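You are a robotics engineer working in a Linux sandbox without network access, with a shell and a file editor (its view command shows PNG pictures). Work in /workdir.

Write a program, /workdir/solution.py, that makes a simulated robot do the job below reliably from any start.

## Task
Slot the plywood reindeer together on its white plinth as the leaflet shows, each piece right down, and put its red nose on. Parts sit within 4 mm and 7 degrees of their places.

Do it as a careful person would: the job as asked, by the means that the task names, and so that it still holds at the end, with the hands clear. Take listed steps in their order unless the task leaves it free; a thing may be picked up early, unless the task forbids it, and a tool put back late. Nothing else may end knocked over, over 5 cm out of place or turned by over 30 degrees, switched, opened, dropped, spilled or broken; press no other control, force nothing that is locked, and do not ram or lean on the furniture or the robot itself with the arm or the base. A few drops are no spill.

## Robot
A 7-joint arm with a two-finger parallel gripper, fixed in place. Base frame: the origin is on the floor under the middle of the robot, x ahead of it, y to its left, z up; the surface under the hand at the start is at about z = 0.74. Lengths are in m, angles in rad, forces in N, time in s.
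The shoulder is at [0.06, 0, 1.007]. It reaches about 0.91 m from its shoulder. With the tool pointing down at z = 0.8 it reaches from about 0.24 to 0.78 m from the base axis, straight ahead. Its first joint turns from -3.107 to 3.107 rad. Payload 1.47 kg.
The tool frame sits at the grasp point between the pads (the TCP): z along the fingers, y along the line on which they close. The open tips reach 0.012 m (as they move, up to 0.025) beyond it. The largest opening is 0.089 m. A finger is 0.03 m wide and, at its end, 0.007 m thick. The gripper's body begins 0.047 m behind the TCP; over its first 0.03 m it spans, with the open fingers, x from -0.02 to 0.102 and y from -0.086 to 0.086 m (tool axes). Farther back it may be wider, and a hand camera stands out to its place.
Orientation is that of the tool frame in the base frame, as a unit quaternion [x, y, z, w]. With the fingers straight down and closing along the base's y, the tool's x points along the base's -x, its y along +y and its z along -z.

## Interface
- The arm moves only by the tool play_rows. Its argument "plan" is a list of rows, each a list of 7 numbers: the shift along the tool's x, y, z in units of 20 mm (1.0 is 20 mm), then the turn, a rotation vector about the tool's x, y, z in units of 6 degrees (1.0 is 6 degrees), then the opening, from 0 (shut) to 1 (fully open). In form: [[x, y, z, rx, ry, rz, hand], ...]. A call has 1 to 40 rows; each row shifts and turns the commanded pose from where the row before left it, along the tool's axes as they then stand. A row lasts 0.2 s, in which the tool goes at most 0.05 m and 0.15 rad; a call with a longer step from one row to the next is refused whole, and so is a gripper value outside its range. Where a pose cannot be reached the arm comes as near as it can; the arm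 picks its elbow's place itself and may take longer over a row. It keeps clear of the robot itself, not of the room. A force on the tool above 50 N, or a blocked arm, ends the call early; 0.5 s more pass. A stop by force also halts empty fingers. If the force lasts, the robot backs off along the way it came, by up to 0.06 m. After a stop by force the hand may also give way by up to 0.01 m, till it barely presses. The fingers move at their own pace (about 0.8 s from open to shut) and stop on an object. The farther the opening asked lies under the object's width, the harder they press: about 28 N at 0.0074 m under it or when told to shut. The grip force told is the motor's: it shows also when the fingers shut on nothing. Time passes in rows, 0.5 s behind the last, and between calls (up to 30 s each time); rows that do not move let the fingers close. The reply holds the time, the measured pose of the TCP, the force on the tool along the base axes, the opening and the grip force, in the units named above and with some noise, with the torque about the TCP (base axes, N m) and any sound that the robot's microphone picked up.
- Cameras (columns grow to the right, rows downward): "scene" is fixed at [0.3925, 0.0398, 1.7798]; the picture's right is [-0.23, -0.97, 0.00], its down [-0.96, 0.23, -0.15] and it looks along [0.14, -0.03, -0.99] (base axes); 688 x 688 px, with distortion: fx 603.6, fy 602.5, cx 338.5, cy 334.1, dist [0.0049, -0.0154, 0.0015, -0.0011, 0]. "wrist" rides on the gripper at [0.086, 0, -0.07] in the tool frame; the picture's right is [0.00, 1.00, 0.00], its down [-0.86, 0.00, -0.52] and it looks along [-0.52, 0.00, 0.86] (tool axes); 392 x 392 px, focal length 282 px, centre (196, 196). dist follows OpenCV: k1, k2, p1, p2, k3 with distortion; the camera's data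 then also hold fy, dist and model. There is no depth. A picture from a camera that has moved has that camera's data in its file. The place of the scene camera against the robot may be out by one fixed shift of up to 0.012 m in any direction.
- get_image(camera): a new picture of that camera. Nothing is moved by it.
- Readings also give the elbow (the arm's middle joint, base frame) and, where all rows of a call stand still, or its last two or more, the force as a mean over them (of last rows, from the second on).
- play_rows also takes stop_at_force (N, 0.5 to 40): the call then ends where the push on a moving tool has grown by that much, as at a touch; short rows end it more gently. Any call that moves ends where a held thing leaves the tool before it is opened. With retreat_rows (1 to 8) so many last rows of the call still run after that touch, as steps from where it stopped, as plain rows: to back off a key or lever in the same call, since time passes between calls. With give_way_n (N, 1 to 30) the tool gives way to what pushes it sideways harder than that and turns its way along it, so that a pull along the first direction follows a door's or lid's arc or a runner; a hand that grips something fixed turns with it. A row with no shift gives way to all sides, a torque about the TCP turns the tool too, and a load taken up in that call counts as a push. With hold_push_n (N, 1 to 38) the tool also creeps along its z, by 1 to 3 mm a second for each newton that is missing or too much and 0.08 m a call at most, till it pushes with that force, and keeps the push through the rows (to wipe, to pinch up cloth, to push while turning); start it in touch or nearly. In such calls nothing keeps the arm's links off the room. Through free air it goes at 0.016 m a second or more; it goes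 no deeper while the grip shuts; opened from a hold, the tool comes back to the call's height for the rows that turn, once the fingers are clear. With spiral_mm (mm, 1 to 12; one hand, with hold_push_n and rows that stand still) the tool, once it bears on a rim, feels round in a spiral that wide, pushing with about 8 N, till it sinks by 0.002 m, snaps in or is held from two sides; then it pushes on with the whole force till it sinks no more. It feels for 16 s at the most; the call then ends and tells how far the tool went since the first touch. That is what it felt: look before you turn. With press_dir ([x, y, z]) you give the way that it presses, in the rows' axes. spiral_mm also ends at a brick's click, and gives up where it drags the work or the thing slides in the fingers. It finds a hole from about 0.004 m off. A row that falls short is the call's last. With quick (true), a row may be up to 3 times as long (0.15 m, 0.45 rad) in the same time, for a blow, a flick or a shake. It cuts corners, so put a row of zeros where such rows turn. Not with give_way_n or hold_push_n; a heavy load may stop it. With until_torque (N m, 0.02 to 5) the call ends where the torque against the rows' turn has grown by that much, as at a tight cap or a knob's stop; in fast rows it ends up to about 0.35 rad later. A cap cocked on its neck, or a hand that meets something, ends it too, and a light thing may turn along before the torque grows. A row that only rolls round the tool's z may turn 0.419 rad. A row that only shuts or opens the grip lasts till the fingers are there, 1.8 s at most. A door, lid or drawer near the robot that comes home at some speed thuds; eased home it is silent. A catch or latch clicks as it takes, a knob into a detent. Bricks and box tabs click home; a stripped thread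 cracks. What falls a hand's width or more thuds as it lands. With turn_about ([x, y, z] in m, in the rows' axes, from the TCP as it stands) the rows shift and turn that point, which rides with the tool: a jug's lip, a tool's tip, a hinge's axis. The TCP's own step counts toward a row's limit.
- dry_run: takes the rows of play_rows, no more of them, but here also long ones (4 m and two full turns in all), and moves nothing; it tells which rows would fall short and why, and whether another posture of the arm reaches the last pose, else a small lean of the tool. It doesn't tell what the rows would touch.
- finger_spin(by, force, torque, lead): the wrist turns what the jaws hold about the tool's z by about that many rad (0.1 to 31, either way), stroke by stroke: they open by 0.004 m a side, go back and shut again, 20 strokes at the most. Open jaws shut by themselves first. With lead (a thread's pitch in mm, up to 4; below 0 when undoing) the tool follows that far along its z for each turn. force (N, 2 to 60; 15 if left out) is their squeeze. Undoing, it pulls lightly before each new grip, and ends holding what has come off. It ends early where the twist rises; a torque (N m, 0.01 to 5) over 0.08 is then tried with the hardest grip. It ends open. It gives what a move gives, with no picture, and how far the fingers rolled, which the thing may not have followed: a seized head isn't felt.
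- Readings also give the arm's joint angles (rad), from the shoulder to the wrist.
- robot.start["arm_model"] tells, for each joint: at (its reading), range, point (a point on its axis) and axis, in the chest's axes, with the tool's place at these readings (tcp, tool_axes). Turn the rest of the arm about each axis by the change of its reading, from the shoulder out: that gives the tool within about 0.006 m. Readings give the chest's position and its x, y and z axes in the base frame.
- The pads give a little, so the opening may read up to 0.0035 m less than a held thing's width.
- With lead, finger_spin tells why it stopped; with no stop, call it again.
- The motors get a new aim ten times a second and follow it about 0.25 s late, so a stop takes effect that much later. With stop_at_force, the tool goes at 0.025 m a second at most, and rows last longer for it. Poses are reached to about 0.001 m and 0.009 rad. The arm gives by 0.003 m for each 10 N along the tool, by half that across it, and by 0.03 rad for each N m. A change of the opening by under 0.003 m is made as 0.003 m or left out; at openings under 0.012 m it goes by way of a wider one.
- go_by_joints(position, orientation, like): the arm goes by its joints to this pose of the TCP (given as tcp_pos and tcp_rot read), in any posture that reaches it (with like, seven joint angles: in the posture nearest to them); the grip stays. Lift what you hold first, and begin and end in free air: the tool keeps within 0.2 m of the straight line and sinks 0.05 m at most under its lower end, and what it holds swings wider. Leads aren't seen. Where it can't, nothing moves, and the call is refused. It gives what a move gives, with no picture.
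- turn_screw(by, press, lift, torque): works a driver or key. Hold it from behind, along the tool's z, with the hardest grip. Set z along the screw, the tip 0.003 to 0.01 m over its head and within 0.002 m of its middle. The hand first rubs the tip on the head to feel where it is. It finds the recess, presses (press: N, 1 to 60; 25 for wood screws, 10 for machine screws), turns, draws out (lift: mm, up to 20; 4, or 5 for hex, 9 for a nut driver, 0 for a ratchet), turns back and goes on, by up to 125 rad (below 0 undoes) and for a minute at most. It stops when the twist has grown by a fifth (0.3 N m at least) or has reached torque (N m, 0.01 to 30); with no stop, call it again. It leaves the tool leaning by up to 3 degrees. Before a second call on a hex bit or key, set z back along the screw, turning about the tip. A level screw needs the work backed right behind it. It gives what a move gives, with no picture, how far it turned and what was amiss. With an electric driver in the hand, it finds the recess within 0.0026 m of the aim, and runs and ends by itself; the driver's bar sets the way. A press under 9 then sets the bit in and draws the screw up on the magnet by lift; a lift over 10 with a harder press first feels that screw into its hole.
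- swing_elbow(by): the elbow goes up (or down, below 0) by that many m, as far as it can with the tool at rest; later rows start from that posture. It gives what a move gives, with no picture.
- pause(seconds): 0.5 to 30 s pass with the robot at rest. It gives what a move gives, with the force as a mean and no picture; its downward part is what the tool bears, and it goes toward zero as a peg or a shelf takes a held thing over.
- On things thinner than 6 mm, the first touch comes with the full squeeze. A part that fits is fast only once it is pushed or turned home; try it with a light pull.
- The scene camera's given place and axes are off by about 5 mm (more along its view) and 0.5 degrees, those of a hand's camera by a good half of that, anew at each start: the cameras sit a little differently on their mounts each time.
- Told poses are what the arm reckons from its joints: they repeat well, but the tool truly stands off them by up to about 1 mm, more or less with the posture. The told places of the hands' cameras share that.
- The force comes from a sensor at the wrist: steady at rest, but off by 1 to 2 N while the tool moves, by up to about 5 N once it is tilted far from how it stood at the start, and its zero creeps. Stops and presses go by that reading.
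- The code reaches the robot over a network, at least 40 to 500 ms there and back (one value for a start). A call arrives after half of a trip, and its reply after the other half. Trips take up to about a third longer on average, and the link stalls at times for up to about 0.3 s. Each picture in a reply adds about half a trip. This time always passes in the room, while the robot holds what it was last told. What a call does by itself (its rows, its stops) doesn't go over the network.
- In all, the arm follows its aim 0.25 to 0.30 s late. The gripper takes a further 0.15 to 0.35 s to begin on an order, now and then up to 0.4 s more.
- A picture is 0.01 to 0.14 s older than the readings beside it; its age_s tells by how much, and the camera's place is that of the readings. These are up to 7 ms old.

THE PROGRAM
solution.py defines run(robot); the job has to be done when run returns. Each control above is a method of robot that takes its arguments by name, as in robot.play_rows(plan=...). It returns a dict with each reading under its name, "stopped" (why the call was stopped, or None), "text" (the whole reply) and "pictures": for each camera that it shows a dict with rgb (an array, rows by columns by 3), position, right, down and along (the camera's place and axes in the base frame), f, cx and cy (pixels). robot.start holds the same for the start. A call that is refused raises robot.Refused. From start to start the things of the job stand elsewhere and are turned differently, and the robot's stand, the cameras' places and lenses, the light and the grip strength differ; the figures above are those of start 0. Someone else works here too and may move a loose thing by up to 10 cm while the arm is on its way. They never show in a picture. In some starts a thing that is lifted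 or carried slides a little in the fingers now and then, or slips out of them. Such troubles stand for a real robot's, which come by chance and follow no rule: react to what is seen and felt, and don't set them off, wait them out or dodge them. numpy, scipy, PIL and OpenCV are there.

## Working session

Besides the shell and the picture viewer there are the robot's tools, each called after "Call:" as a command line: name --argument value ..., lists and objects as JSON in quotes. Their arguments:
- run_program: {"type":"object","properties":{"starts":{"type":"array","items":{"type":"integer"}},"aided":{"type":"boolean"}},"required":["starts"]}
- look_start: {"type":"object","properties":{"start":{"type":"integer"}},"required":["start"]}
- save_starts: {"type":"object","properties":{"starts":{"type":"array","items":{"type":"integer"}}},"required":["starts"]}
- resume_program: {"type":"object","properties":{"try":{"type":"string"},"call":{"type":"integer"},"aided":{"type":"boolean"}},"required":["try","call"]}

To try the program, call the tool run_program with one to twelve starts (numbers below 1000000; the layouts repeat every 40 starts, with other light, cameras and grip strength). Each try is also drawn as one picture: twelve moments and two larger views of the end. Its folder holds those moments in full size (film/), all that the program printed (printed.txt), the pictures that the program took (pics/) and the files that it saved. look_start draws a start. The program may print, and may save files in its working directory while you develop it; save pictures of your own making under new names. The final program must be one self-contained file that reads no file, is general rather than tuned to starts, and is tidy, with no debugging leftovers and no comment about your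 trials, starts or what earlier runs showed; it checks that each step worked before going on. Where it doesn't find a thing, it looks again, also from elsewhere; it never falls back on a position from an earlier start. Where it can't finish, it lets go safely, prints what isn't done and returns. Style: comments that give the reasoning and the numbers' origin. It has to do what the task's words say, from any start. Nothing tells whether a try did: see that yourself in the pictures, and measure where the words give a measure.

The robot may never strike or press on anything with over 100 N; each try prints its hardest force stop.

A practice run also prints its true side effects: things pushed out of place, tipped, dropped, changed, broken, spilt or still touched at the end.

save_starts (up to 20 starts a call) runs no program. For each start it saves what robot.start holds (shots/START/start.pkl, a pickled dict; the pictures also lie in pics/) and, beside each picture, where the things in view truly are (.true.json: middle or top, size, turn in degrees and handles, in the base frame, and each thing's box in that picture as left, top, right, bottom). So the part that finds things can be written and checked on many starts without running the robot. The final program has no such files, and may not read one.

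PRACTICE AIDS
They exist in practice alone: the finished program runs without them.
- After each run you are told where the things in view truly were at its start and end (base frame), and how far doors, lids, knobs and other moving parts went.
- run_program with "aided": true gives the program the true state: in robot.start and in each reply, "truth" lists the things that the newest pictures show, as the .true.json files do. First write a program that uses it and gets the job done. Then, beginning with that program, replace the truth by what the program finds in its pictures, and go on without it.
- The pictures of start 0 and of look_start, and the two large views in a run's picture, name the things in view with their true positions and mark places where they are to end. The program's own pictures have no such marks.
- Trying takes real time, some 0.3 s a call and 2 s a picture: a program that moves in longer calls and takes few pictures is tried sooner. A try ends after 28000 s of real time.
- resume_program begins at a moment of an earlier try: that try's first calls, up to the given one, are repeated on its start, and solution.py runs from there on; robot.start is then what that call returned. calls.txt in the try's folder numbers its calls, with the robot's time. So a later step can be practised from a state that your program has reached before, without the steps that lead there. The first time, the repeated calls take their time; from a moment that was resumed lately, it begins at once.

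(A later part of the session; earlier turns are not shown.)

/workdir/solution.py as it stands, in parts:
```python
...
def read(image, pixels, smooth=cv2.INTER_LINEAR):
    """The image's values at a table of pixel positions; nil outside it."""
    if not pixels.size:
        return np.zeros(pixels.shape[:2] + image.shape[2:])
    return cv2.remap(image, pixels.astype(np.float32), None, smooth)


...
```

```bash
cd /workdir && cat > lint.py <<'EOF'
import ast,sys,builtins
src=open('solution.py').read()
t=ast.parse(src)
names={}
for n in ast.walk(t):
    if isinstance(n,ast.Name): names.setdefault(n.id,[]).append(n)
attrs={}
for n in ast.walk(t):
    if isinstance(n,ast.Attribute): attrs.setdefault(n.attr,[]).append(n)
defined=set(dir(builtins))
for n in ast.walk(t):
    if isinstance(n,(ast.Import,ast.ImportFrom)):
        for a in n.names:
            nm=(a.asname or a.name).split('.')[0]; defined.add(nm)
            if nm not in names: print('unused import',nm)
    elif isinstance(n,(ast.FunctionDef,ast.ClassDef)):
        defined.add(n.name)
        if n.name not in names and n.name not in attrs and not n.name.startswith('__') and n.name!='run': print('unused def',n.name)
    elif isinstance(n,ast.arg): defined.add(n.arg)
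    elif isinstance(n,ast.Name) and isinstance(n.ctx,ast.Store): defined.add(n.id)
    elif isinstance(n,ast.ExceptHandler) and n.name: defined.add(n.name)
for k,v in names.items():
    if k not in defined: print('undefined',k,v[0].lineno)
    if all(isinstance(x.ctx,ast.Store) for x in v) and k!='_' and k not in attrs: print('never read',k,v[0].lineno)
# attribute check on self
for c in [n for n in t.body if isinstance(n,ast.ClassDef)]:
    have={f.name for f in c.body if isinstance(f,ast.FunctionDef)}
    for n in ast.walk(c):
        if isinstance(n,ast.Attribute) and isinstance(n.value,ast.Name) and n.value.id=='self' and isinstance(n.ctx,ast.Store): have.add(n.attr)
    for s in c.body:
        if isinstance(s,ast.Assign):
            for tg in s.targets:
                for x in ast.walk(tg):
                    if isinstance(x,ast.Name): have.add(x.id)
    for n in ast.walk(c):
        if isinstance(n,ast.Attribute) and isinstance(n.value,ast.Name) and n.value.id=='self' and n.attr not in have: print('missing attr',c.name,n.attr,n.lineno)
import symtable
def walk(st):
    for s in st.get_symbols():
        if st.get_type()=='function' and s.is_global() and s.is_referenced():
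            if s.get_name() not in G and not hasattr(builtins,s.get_name()): print('unknown global',s.get_name(),'in',st.get_name())
    for c in st.get_children(): walk(c)
top=symtable.symtable(src,'s','exec')
G={s.get_name() for s in top.get_symbols() if s.is_assigned() or s.is_imported() or s.is_namespace()}
walk(top)
EOF
python3 lint.py
```

```text
missing attr Piece middle 418
```

```bash
cd /workdir && sed -n 385,440p solution.py
```

```text
            return points[areas[:, 2] > 0]  # the lower half has the hole for a peg
        return points[cKDTree(self.shapes[0].skin(1.0)).query(points)[0] > 2.7]

    @cached_property
    def middle(self):
        if isinstance(self.shapes[0], Ball):
            return self.shapes[0].centre
        points, areas = self.shapes[0].patches(2.0)
        return np.average(points, 0, norm(areas, axis=1))

    @property
    def place(self):
        return apply(self.pose, self.middle)

    def pose_at(self, tool):
        """Its pose in the base frame when the tool is at the given pose."""
        return tool @ self.pose if self.held else self.pose


class Piece(Thing):
    """A part to be put on. It ends at seat in its parent's frame, after sliding down by travel.
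    Turned about its upright by any multiple of symmetry (degrees) it is the same. rails: where
    those that hold it up on the board begin and end, and their height."""

    def __init__(self, name, colour, shapes, parent, seat, travel, symmetry, rails=None):
        super().__init__(name, colour, shapes)
        self.parent, self.seat, self.travel, self.rails = parent, seat, travel, rails
        self.kind = name.split()[-1]
        self.flat = isinstance(shapes[0], Prism)
        self.twins = np.array([pose(z=angle) for angle in range(0, 360, symmetry)])

    def distinct(self, poses, count):
        """The first count poses that are unlike all before them, by 12 mm at some point."""
        marks = self.middle + 35 * np.eye(3) * self.flat
        points, kept = apply(poses, marks), []
        left = np.ones(len(poses), bool)
        while left.any() and len(kept) < count:
            kept.append(poses[left.argmax()])
            gaps = norm(points[:, None] - apply(kept[-1] @ self.twins, marks), axis=-1)
            left &= gaps.max(2).min(1) > 12
        return np.array(kept)


def make_kit():
    """The board, the plinth, and the pieces in the leaflet's order. Board and plinth have their
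    origins in the middle of their tops; the plinth's x points to the reindeer's head."""
    level = pose(x=90)
    slab = Prism(mirrored([(380, -150), (380, 150)]), BOARD_THICKNESS,
                 raised(level, -BOARD_THICKNESS / 2), creases=False)
    board = Thing("board", "board", [slab], grain=5.0)
    mortises = [[(x - 5.2, z - 8.5), (x + 5.2, z - 8.5), (x + 5.2, z + 8.5), (x - 5.2, z + 8.5)]
                for x in (-45, 45) for z in (-34, 34)]
    upper = Prism(rounded(204, 114, 15), 20, raised(level, -10), mortises, creases=False)
    lower = Prism(rounded(210, 120, 18), 14, raised(level, -19), creases=False)
    plinth = Thing("plinth", "white", [upper], [lower], grain=5.0)
```

Call:
run_program --starts '[37,38,39,140,141,142,143,144,145,146,147,148]'

```text
start 37: the program ran to its end; ended at 549 s after 260 calls; force stops 0; side effects: none; picture: runs/039_start37/film.png
truly, at the start (base frame, m): pair of reindeer legs middle [0.567, 0.335, 0.8], turned -90.0 degrees; pair of reindeer legs middle [0.567, 0.275, 0.8], turned -90.0 degrees; reindeer body middle [0.697, 0.262, 0.812], turned -90.0 degrees; reindeer saddle middle [0.567, -0.245, 0.772], turned -90.0 degrees; reindeer ears middle [0.567, -0.31, 0.764], turned -90.0 degrees; reindeer antlers middle [0.567, -0.18, 0.794], turned -90.0 degrees; reindeer nose middle [0.687, -0.215, 0.766], turned -90.0 degrees; reindeer plinth middle [0.582, 0.01, 0.762], turned -90.0 degrees; reindeer work board middle [0.637, 0.01, 0.752], turned -90.0 degrees
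truly, at the end (base frame, m): pair of reindeer legs middle [0.582, -0.035, 0.814], turned -90.0 degrees; pair of reindeer legs middle [0.582, 0.055, 0.814], turned -90.0 degrees; reindeer body middle [0.583, -0.013, 0.884], turned -90.0 degrees; reindeer antlers middle [0.582, -0.074, 0.967], turned -90.0 degrees; reindeer plinth middle [0.582, 0.01, 0.762], turned -90.0 degrees; reindeer work board middle [0.637, 0.01, 0.752], turned -90.0 degrees
The reindeer is finished.

start 38: the program ran to its end; ended at 503 s after 303 calls; force stops 0; side effects: none; picture: runs/039_start38/film.png
truly, at the start (base frame, m): pair of reindeer legs middle [0.567, 0.335, 0.8], turned -90.0 degrees; pair of reindeer legs middle [0.567, 0.275, 0.8], turned -90.0 degrees; reindeer body middle [0.697, 0.262, 0.812], turned -90.0 degrees; reindeer saddle middle [0.567, -0.245, 0.772], turned -90.0 degrees; reindeer ears middle [0.567, -0.31, 0.764], turned -90.0 degrees; reindeer antlers middle [0.567, -0.18, 0.794], turned -90.0 degrees; reindeer nose middle [0.687, -0.215, 0.766], turned -90.0 degrees; reindeer plinth middle [0.582, 0.01, 0.762], turned -90.0 degrees; reindeer work board middle [0.637, 0.01, 0.752], turned -90.0 degrees
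truly, at the end (base frame, m): pair of reindeer legs middle [0.582, -0.034, 0.814], turned -90.0 degrees; pair of reindeer legs middle [0.582, 0.056, 0.814], turned -90.0 degrees; reindeer body middle [0.582, -0.012, 0.884], turned -90.0 degrees; reindeer saddle middle [0.582, 0.018, 0.865], turned -91.0 degrees; reindeer ears middle [0.582, -0.049, 0.94], turned -90.0 degrees; reindeer antlers middle [0.581, -0.073, 0.967], turned -90.0 degrees; reindeer nose middle [0.581, -0.112, 0.934], turned -146.0 degrees; reindeer plinth middle [0.582, 0.01, 0.762], turned -90.0 degrees; reindeer work board middle [0.637, 0.01, 0.752], turned -90.0 degrees
Setback: the piece slipped out of the fingers
The reindeer is finished.

start 39: the program ran to its end; ended at 468 s after 260 calls; force stops 0; side effects: none; picture: runs/039_start39/film.png
truly, at the start (base frame, m): pair of reindeer legs middle [0.567, 0.335, 0.8], turned -90.0 degrees; pair of reindeer legs middle [0.567, 0.275, 0.8], turned -90.0 degrees; reindeer body middle [0.697, 0.262, 0.812], turned -90.0 degrees; reindeer saddle middle [0.567, -0.245, 0.772], turned -90.0 degrees; reindeer ears middle [0.567, -0.31, 0.764], turned -90.0 degrees; reindeer antlers middle [0.567, -0.18, 0.794], turned -90.0 degrees; reindeer nose middle [0.687, -0.215, 0.766], turned -90.0 degrees; reindeer plinth middle [0.582, 0.01, 0.762], turned -90.0 degrees; reindeer work board middle [0.637, 0.01, 0.752], turned -90.0 degrees
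truly, at the end (base frame, m): pair of reindeer legs middle [0.581, 0.055, 0.814], turned -90.0 degrees; pair of reindeer legs middle [0.581, -0.035, 0.814], turned -90.0 degrees; reindeer body middle [0.581, -0.012, 0.884], turned -90.0 degrees; reindeer saddle middle [0.581, 0.018, 0.865], turned -90.0 degrees; reindeer ears middle [0.581, -0.05, 0.94], turned -90.0 degrees; reindeer antlers middle [0.582, -0.074, 0.967], turned -90.0 degrees; reindeer nose middle [0.582, -0.112, 0.934], turned -152.0 degrees; reindeer plinth middle [0.582, 0.01, 0.762], turned -90.0 degrees; reindeer work board middle [0.637, 0.01, 0.752], turned -90.0 degrees
The reindeer is finished.

start 140: the program ran to its end; ended at 1125 s after 608 calls; force stops 0; side effects: none; picture: runs/039_start140/film.png
truly, at the start (base frame, m): pair of reindeer legs middle [0.617, 0.385, 0.8], turned -90.0 degrees; pair of reindeer legs middle [0.617, 0.325, 0.8], turned -90.0 degrees; reindeer body middle [0.747, 0.312, 0.812], turned -90.0 degrees; reindeer saddle middle [0.617, -0.195, 0.772], turned -90.0 degrees; reindeer ears middle [0.617, -0.26, 0.764], turned -90.0 degrees; reindeer antlers middle [0.617, -0.13, 0.794], turned -90.0 degrees; reindeer nose middle [0.737, -0.165, 0.766], turned -90.0 degrees
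truly, at the end (base frame, m): pair of reindeer legs middle [0.633, 0.104, 0.814], turned -90.0 degrees; pair of reindeer legs middle [0.634, 0.014, 0.814], turned -90.0 degrees; reindeer body middle [0.634, 0.037, 0.884], turned -90.0 degrees; reindeer saddle middle [0.634, 0.068, 0.865], turned -90.0 degrees; reindeer ears middle [0.634, 0.0, 0.94], turned -90.0 degrees; reindeer antlers middle [0.634, -0.025, 0.967], turned -90.0 degrees; reindeer nose middle [0.634, -0.063, 0.934], turned -153.0 degrees; reindeer plinth middle [0.633, 0.06, 0.762], turned -90.0 degrees
Setback: there is no clear way
Setback: cannot get the body to go in
Setback: there is no clear way
Setback: the fingers closed to 0 mm, not 56
Setback: cannot get the body to go in
The reindeer is finished.

start 141: the program ran to its end; ended at 499 s after 262 calls; force stops 0; side effects: none; picture: runs/039_start141/film.png
truly, at the start (base frame, m): pair of reindeer legs middle [0.567, 0.435, 0.8], turned -90.0 degrees; pair of reindeer legs middle [0.567, 0.375, 0.8], turned -90.0 degrees; reindeer body middle [0.697, 0.362, 0.812], turned -90.0 degrees; reindeer saddle middle [0.567, -0.145, 0.772], turned -90.0 degrees; reindeer ears middle [0.567, -0.21, 0.764], turned -90.0 degrees; reindeer antlers middle [0.567, -0.08, 0.794], turned -90.0 degrees; reindeer nose middle [0.687, -0.115, 0.766], turned -90.0 degrees; reindeer plinth middle [0.582, 0.11, 0.762], turned -90.0 degrees
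truly, at the end (base frame, m): pair of reindeer legs middle [0.582, 0.066, 0.814], turned -90.0 degrees; pair of reindeer legs middle [0.581, 0.156, 0.814], turned -90.0 degrees; reindeer body middle [0.581, 0.088, 0.884], turned -90.0 degrees; reindeer saddle middle [0.581, 0.118, 0.865], turned -90.0 degrees; reindeer ears middle [0.582, 0.051, 0.94], turned -89.0 degrees; reindeer antlers middle [0.582, 0.027, 0.967], turned -90.0 degrees; reindeer plinth middle [0.582, 0.111, 0.762], turned -89.0 degrees
The reindeer is finished.

start 142: the program ran to its end; ended at 442 s after 260 calls; force stops 0; side effects: none; picture: runs/039_start142/film.png
truly, at the start (base frame, m): pair of reindeer legs middle [0.617, 0.385, 0.8], turned -90.0 degrees; pair of reindeer legs middle [0.617, 0.325, 0.8], turned -90.0 degrees; reindeer body middle [0.747, 0.312, 0.812], turned -90.0 degrees; reindeer saddle middle [0.617, -0.195, 0.772], turned -90.0 degrees; reindeer ears middle [0.617, -0.26, 0.764], turned -90.0 degrees; reindeer antlers middle [0.617, -0.13, 0.794], turned -90.0 degrees; reindeer nose middle [0.737, -0.165, 0.766], turned -90.0 degrees
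truly, at the end (base frame, m): reindeer body middle [0.632, 0.037, 0.884], turned -90.0 degrees; reindeer ears middle [0.632, 0.0, 0.94], turned -90.0 degrees; reindeer antlers middle [0.632, -0.024, 0.967], turned -90.0 degrees; reindeer nose middle [0.632, -0.063, 0.934], turned -156.0 degrees; reindeer plinth middle [0.632, 0.06, 0.762], turned -90.0 degrees
The reindeer is finished.

start 143: the program ran to its end; ended at 485 s after 262 calls; force stops 0; side effects: none; picture: runs/039_start143/film.png
truly, at the start (base frame, m): pair of reindeer legs middle [0.617, 0.335, 0.8], turned -90.0 degrees; pair of reindeer legs middle [0.617, 0.275, 0.8], turned -90.0 degrees; reindeer body middle [0.747, 0.262, 0.812], turned -90.0 degrees; reindeer saddle middle [0.617, -0.245, 0.772], turned -90.0 degrees; reindeer ears middle [0.617, -0.31, 0.764], turned -90.0 degrees; reindeer antlers middle [0.617, -0.18, 0.794], turned -90.0 degrees; reindeer nose middle [0.737, -0.215, 0.766], turned -90.0 degrees; reindeer plinth middle [0.632, 0.01, 0.762], turned -90.0 degrees
truly, at the end (base frame, m): pair of reindeer legs middle [0.631, -0.035, 0.814], turned -90.0 degrees; reindeer body middle [0.631, -0.013, 0.884], turned -90.0 degrees; reindeer saddle middle [0.632, 0.018, 0.865], turned -91.0 degrees; reindeer ears middle [0.631, -0.05, 0.94], turned -90.0 degrees; reindeer antlers middle [0.631, -0.074, 0.967], turned -90.0 degrees; reindeer nose middle [0.63, -0.113, 0.934], turned 9.0 degrees; reindeer plinth middle [0.632, 0.01, 0.762], turned -90.0 degrees
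The reindeer is finished.

start 144: the program ran to its end; ended at 509 s after 260 calls; force stops 0; side effects: none; picture: runs/039_start144/film.png
truly, at the start (base frame, m): pair of reindeer legs middle [0.567, 0.335, 0.8], turned -90.0 degrees; pair of reindeer legs middle [0.567, 0.275, 0.8], turned -90.0 degrees; reindeer body middle [0.697, 0.262, 0.812], turned -90.0 degrees; reindeer saddle middle [0.567, -0.245, 0.772], turned -90.0 degrees; reindeer ears middle [0.567, -0.31, 0.764], turned -90.0 degrees; reindeer antlers middle [0.567, -0.18, 0.794], turned -90.0 degrees; reindeer nose middle [0.687, -0.215, 0.766], turned -90.0 degrees
truly, at the end (base frame, m): pair of reindeer legs middle [0.581, 0.054, 0.814], turned -90.0 degrees; pair of reindeer legs middle [0.582, -0.036, 0.814], turned -90.0 degrees; reindeer body middle [0.582, -0.013, 0.884], turned -90.0 degrees; reindeer saddle middle [0.582, 0.017, 0.865], turned -89.0 degrees; reindeer ears middle [0.583, -0.05, 0.94], turned -89.0 degrees; reindeer antlers middle [0.583, -0.074, 0.967], turned -90.0 degrees; reindeer nose middle [0.583, -0.113, 0.934], turned -152.0 degrees; reindeer plinth middle [0.582, 0.009, 0.762], turned -90.0 degrees; reindeer work board middle [0.637, 0.01, 0.752], turned -90.0 degrees
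The reindeer is finished.

start 145: the program ran to its end; ended at 475 s after 261 calls; force stops 0; side effects: none; picture: runs/039_start145/film.png
truly, at the start (base frame, m): pair of reindeer legs middle [0.567, 0.435, 0.8], turned -90.0 degrees; pair of reindeer legs middle [0.567, 0.375, 0.8], turned -90.0 degrees; reindeer body middle [0.697, 0.362, 0.812], turned -90.0 degrees; reindeer saddle middle [0.567, -0.145, 0.772], turned -90.0 degrees; reindeer ears middle [0.567, -0.21, 0.764], turned -90.0 degrees; reindeer antlers middle [0.567, -0.08, 0.794], turned -90.0 degrees; reindeer nose middle [0.687, -0.115, 0.766], turned -90.0 degrees
truly, at the end (base frame, m): pair of reindeer legs middle [0.581, 0.065, 0.814], turned -90.0 degrees; pair of reindeer legs middle [0.582, 0.155, 0.814], turned -90.0 degrees; reindeer body middle [0.581, 0.087, 0.884], turned -90.0 degrees; reindeer saddle middle [0.581, 0.118, 0.865], turned -90.0 degrees; reindeer ears middle [0.581, 0.05, 0.94], turned -90.0 degrees; reindeer antlers middle [0.581, 0.026, 0.967], turned -90.0 degrees; reindeer nose middle [0.581, -0.013, 0.934], turned 22.0 degrees; reindeer plinth middle [0.582, 0.11, 0.762], turned -90.0 degrees
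The reindeer is finished.

start 146: the program ran to its end; ended at 446 s after 260 calls; force stops 0; side effects: none; picture: runs/039_start146/film.png
truly, at the start (base frame, m): pair of reindeer legs middle [0.617, 0.385, 0.8], turned -90.0 degrees; pair of reindeer legs middle [0.617, 0.325, 0.8], turned -90.0 degrees; reindeer body middle [0.747, 0.312, 0.812], turned -90.0 degrees; reindeer saddle middle [0.617, -0.195, 0.772], turned -90.0 degrees; reindeer ears middle [0.617, -0.26, 0.764], turned -90.0 degrees; reindeer antlers middle [0.617, -0.13, 0.794], turned -90.0 degrees; reindeer nose middle [0.737, -0.165, 0.766], turned -90.0 degrees; reindeer plinth middle [0.632, 0.06, 0.762], turned -90.0 degrees
truly, at the end (base frame, m): pair of reindeer legs middle [0.632, 0.105, 0.814], turned -90.0 degrees; pair of reindeer legs middle [0.632, 0.015, 0.814], turned -90.0 degrees; reindeer body middle [0.632, 0.038, 0.884], turned -90.0 degrees; reindeer saddle middle [0.632, 0.068, 0.865], turned -90.0 degrees; reindeer ears middle [0.632, 0.0, 0.94], turned -90.0 degrees; reindeer antlers middle [0.632, -0.024, 0.967], turned -90.0 degrees; reindeer nose middle [0.632, -0.062, 0.934], turned -145.0 degrees; reindeer plinth middle [0.632, 0.06, 0.762], turned -90.0 degrees
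The reindeer is finished.

start 147: the program ran to its end; ended at 469 s after 268 calls; force stops 0; side effects: none; picture: runs/039_start147/film.png
truly, at the start (base frame, m): pair of reindeer legs middle [0.617, 0.335, 0.8], turned -90.0 degrees; pair of reindeer legs middle [0.617, 0.275, 0.8], turned -90.0 degrees; reindeer body middle [0.747, 0.262, 0.812], turned -90.0 degrees; reindeer saddle middle [0.617, -0.245, 0.772], turned -90.0 degrees; reindeer ears middle [0.617, -0.31, 0.764], turned -90.0 degrees; reindeer antlers middle [0.617, -0.18, 0.794], turned -90.0 degrees; reindeer nose middle [0.737, -0.215, 0.766], turned -90.0 degrees; reindeer plinth middle [0.632, 0.01, 0.762], turned -90.0 degrees
truly, at the end (base frame, m): pair of reindeer legs middle [0.632, 0.055, 0.814], turned -90.0 degrees; pair of reindeer legs middle [0.632, -0.035, 0.814], turned -90.0 degrees; reindeer body middle [0.632, -0.013, 0.884], turned -90.0 degrees; reindeer saddle middle [0.632, 0.017, 0.865], turned -89.0 degrees; reindeer ears middle [0.632, -0.05, 0.94], turned -90.0 degrees; reindeer antlers middle [0.632, -0.074, 0.967], turned -89.0 degrees; reindeer plinth middle [0.632, 0.01, 0.762], turned -90.0 degrees
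The reindeer is finished.

start 148: the program ran to its end; ended at 588 s after 341 calls; force stops 0; side effects: none; picture: runs/039_start148/film.png
truly, at the start (base frame, m): pair of reindeer legs middle [0.567, 0.335, 0.8], turned -90.0 degrees; pair of reindeer legs middle [0.567, 0.275, 0.8], turned -90.0 degrees; reindeer body middle [0.697, 0.262, 0.812], turned -90.0 degrees; reindeer saddle middle [0.567, -0.245, 0.772], turned -90.0 degrees; reindeer ears middle [0.567, -0.31, 0.764], turned -90.0 degrees; reindeer antlers middle [0.567, -0.18, 0.794], turned -90.0 degrees; reindeer nose middle [0.687, -0.215, 0.766], turned -90.0 degrees; reindeer plinth middle [0.582, 0.01, 0.762], turned -90.0 degrees; reindeer work board middle [0.637, 0.01, 0.752], turned -90.0 degrees
truly, at the end (base frame, m): pair of reindeer legs middle [0.582, 0.055, 0.814], turned -90.0 degrees; pair of reindeer legs middle [0.582, -0.035, 0.814], turned -90.0 degrees; reindeer body middle [0.582, -0.013, 0.884], turned -90.0 degrees; reindeer saddle middle [0.582, 0.018, 0.865], turned -90.0 degrees; reindeer ears middle [0.582, -0.05, 0.94], turned -90.0 degrees; reindeer antlers middle [0.582, -0.075, 0.967], turned 90.0 degrees; reindeer nose middle [0.582, -0.113, 0.934], turned -147.0 degrees; reindeer plinth middle [0.582, 0.01, 0.762], turned -90.0 degrees; reindeer work board middle [0.637, 0.01, 0.752], turned -90.0 degrees
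Setback: cannot get the antlers to go in
The reindeer is finished.
```

View /workdir/runs/039_start37/film.png

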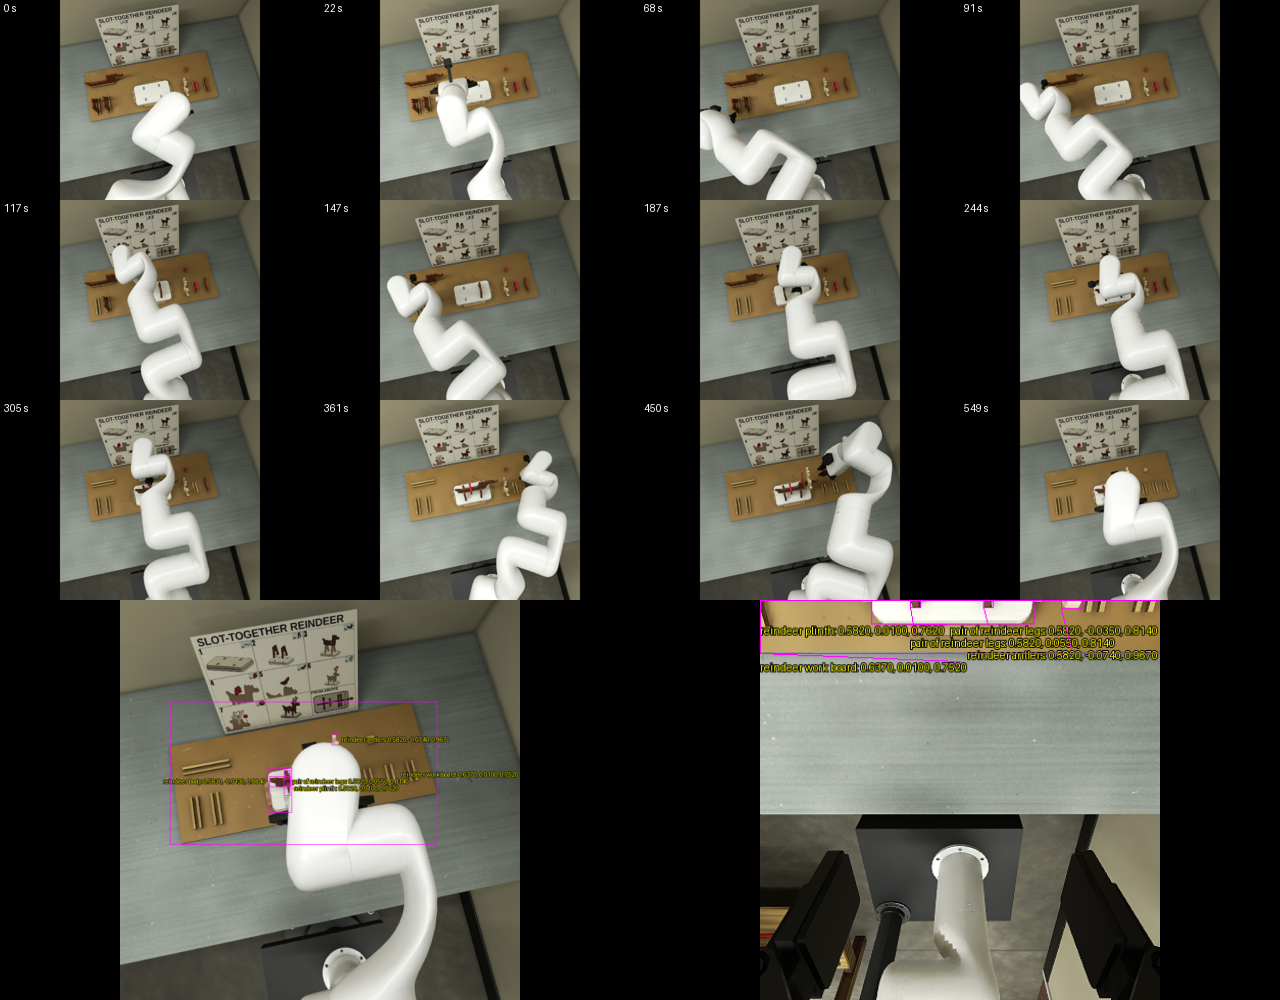

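View /workdir/runs/039_start140/film.png

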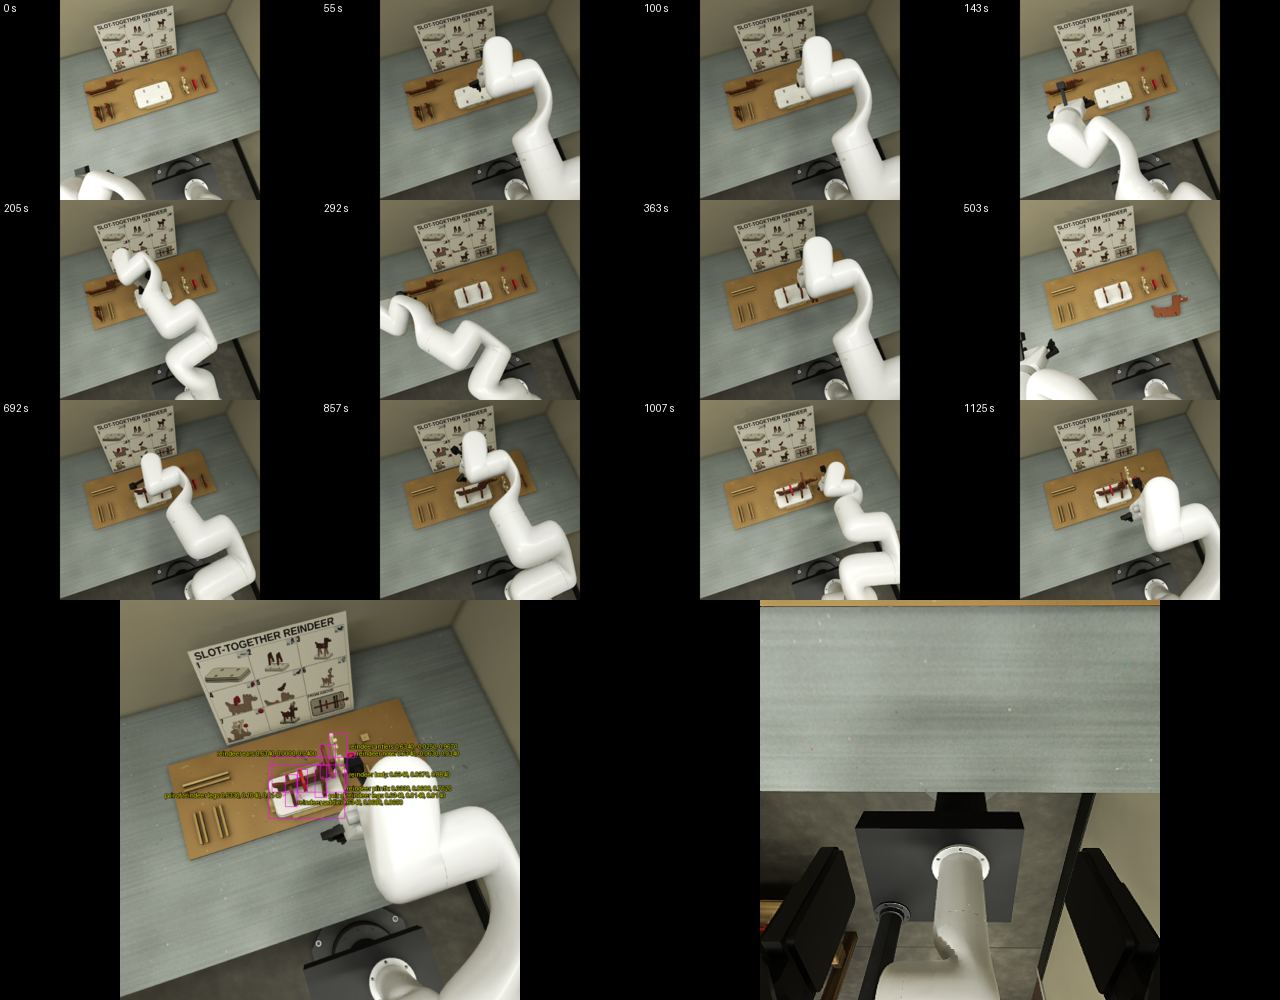

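```bash
cd /workdir && ls runs/039_start37 runs/039_start37/film && ls runs/039_start37/pics | tail -8 && cat v.py && cat runs/039_start140/printed.txt && head -5 runs/039_start140/calls.txt
```

```text
runs/039_start37:
calls.txt
film
film.png
pics
printed.txt
solution.py

runs/039_start37/film:
00_0s.png
01_22s.png
02_68s.png
03_91s.png
04_117s.png
05_147s.png
06_187s.png
07_244s.png
08_305s.png
09_361s.png
10_450s.png
11_549s.png
288_wrist.json
288_wrist.png
291_wrist.json
291_wrist.png
295_wrist.json
295_wrist.png
298_wrist.json
298_wrist.png
from dev import *
r=Rec(sys.argv[1]); cols=int(sys.argv[2]); sc=float(sys.argv[3]); ims=[]
for a in sys.argv[4:]:
    i,_,k=a.partition(':'); ims.append(r.view(int(i),int(k) if k.isdigit() else None,[] if k=='-' else None,sc))
sheet(ims,cols)
Setback: there is no clear way
Setback: cannot get the body to go in
Setback: there is no clear way
Setback: the fingers closed to 0 mm, not 56
Setback: cannot get the body to go in
The reindeer is finished.
1 3.3 s go_by_joints
2 4.6 s pause
3 5.6 s play_rows
4 8.8 s go_by_joints
5 10.1 s pause
```

```bash
cd /workdir && sed -n 1,140p runs/039_start140/calls.txt | awk '{printf "%s:%s:%s  ", $1,$2,$4} NR%6==0{print ""}'; echo; ls runs/039_start140/pics | grep png | tr '\n' ' '; python3 - <<'EOF'
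import cv2,glob,numpy as np
fs=sorted(glob.glob('runs/039_start140/film/*.png'))
ims=[cv2.imread(f) for f in fs[:6]]
print(ims[0].shape)
cv2.imwrite('m.png',np.vstack([np.hstack(ims[:3]),np.hstack(ims[3:6])]))
EOF
```

```text
1:3.3:go_by_joints  2:4.6:pause  3:5.6:play_rows  4:8.8:go_by_joints  5:10.1:pause  6:10.3:get_image  
7:12.8:go_by_joints  8:14.1:pause  9:14.4:get_image  10:16.3:go_by_joints  11:17.5:pause  12:17.8:get_image  
13:19.7:go_by_joints  14:21.0:pause  15:21.3:get_image  16:23.9:go_by_joints  17:25.2:pause  18:25.5:get_image  
19:28.3:go_by_joints  20:29.6:pause  21:30.0:get_image  22:33.0:go_by_joints  23:34.3:pause  24:54.6:dry_run  
25:59.0:play_rows  26:59.4:get_image  27:59.9:dry_run  28:66.3:play_rows  29:66.6:get_image  30:67.3:dry_run  
31:69.3:play_rows  32:69.6:dry_run  33:73.7:play_rows  34:74.0:get_image  35:75.5:play_rows  36:79.8:play_rows  
37:81.2:play_rows  38:81.5:get_image  39:83.8:play_rows  40:84.1:get_image  41:94.0:play_rows  42:97.6:play_rows  
43:100.2:go_by_joints  44:101.4:pause  45:101.7:get_image  46:102.2:get_image  47:102.7:dry_run  48:106.8:play_rows  
49:107.0:get_image  50:108.7:play_rows  51:111.5:play_rows  52:112.9:play_rows  53:115.1:play_rows  54:117.6:play_rows  
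55:119.8:go_by_joints  56:121.1:pause  57:123.7:play_rows  58:126.0:go_by_joints  59:127.3:pause  60:127.5:get_image  
61:129.7:go_by_joints  62:131.0:pause  63:131.3:get_image  64:133.9:go_by_joints  65:135.2:pause  66:135.4:get_image  
67:138.1:go_by_joints  68:139.4:pause  69:139.7:get_image  70:141.7:go_by_joints  71:143.0:pause  72:143.3:get_image  
73:145.0:go_by_joints  74:146.3:pause  75:146.6:get_image  76:149.9:go_by_joints  77:151.2:pause  78:155.1:dry_run  
79:158.0:play_rows  80:158.3:get_image  81:158.7:dry_run  82:163.6:play_rows  83:163.8:get_image  84:164.5:dry_run  
85:166.6:play_rows  86:166.9:dry_run  87:170.9:play_rows  88:171.3:get_image  89:172.8:play_rows  90:177.1:play_rows  
91:178.5:play_rows  92:178.8:get_image  93:181.3:play_rows  94:181.6:get_image  95:182.1:dry_run  96:186.1:play_rows  
97:188.8:play_rows  98:189.0:get_image  99:191.3:play_rows  100:194.3:play_rows  101:195.8:play_rows  102:198.2:play_rows  
103:198.8:dry_run  104:202.4:play_rows  105:204.2:play_rows  106:204.5:get_image  107:205.0:dry_run  108:211.0:play_rows  
109:211.3:get_image  110:212.1:dry_run  111:216.3:play_rows  112:216.6:get_image  113:217.1:dry_run  114:223.3:play_rows  
115:223.7:get_image  116:224.4:dry_run  117:226.4:play_rows  118:226.7:dry_run  119:229.9:play_rows  120:230.2:get_image  
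121:231.8:play_rows  122:236.1:play_rows  123:237.7:play_rows  124:238.0:get_image  125:240.4:play_rows  126:240.7:get_image  
127:241.3:dry_run  128:245.9:play_rows  129:248.6:play_rows  130:248.8:get_image  131:250.7:play_rows  132:253.1:play_rows  
133:255.1:play_rows  134:257.9:play_rows  135:258.6:dry_run  136:263.2:play_rows  137:265.0:play_rows  138:265.3:get_image  
139:265.8:dry_run  140:272.2:play_rows  
000_scene.png 000_wrist.png 007_wrist.png 011_wrist.png 014_wrist.png 018_wrist.png 022_wrist.png 026_wrist.png 032_wrist.png 037_wrist.png 043_wrist.png 048_wrist.png 050_wrist.png 057_wrist.png 058_wrist.png 062_wrist.png 076_wrist.png 079_wrist.png 083_wrist.png 086_wrist.png 090_wrist.png 093_wrist.png 099_wrist.png 103_wrist.png 108_wrist.png 113_wrist.png 115_wrist.png 120_wrist.png 129_wrist.png 133_wrist.png 137_wrist.png 140_wrist.png 146_wrist.png 150_wrist.png 152_wrist.png 157_wrist.png 166_wrist.png 169_wrist.png 172_wrist.png 177_wrist.png 183_wrist.png 187_wrist.png 190_wrist.png 194_wrist.png 198_wrist.png 203_wrist.png 207_wrist.png 212_wrist.png 216_wrist.png 224_wrist.png 225_wrist.png 228_wrist.png 240_wrist.png 243_wrist.png 246_wrist.png 249_wrist.png 252_wrist.png 256_wrist.png 261_wrist.png 264_wrist.png 270_wrist.png 274_wrist.png 276_wrist.png 282_wrist.png 283_wrist.png 286_wrist.png 298_wrist.png 301_wrist.png 304_wrist.png 307_wrist.png 310_wrist.png 314_wrist.png 319_wrist.png 322_wrist.png 328_wrist.png 339_wrist.png 342_wrist.png 346_wrist.png 349_wrist.png 352_wrist.png 355_wrist.png 360_wrist.png 364_wrist.png 369_wrist.png 373_wrist.png 375_wrist.png 378_wrist.png 387_wrist.png 391_wrist.png 400_wrist.png 404_wrist.png 406_wrist.png 410_wrist.png 415_wrist.png 419_wrist.png 423_wrist.png 427_wrist.png 431_wrist.png 438_wrist.png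 439_wrist.png 443_wrist.png 454_wrist.png 457_wrist.png 460_wrist.png 463_wrist.png 466_wrist.png 469_wrist.png 475_wrist.png 478_wrist.png 481_wrist.png 484_wrist.png 487_wrist.png 490_wrist.png 496_wrist.png 500_wrist.png 502_wrist.png 506_wrist.png 514_wrist.png 518_wrist.png 521_wrist.png 524_wrist.png 529_wrist.png 533_wrist.png 535_wrist.png 539_wrist.png 548_wrist.png 551_wrist.png 554_wrist.png 557_wrist.png 562_wrist.png 566_wrist.png 568_wrist.png 573_wrist.png 581_wrist.png 584_wrist.png 587_wrist.png 590_wrist.png 595_wrist.png 600_wrist.png 602_wrist.png 606_wrist.png 614_wrist.png 617_wrist.png 620_wrist.png 623_wrist.png 629_wrist.png 633_wrist.png 635_wrist.png 639_wrist.png 647_wrist.png 650_wrist.png 653_wrist.png 656_wrist.png 660_wrist.png (400, 640, 3)
```

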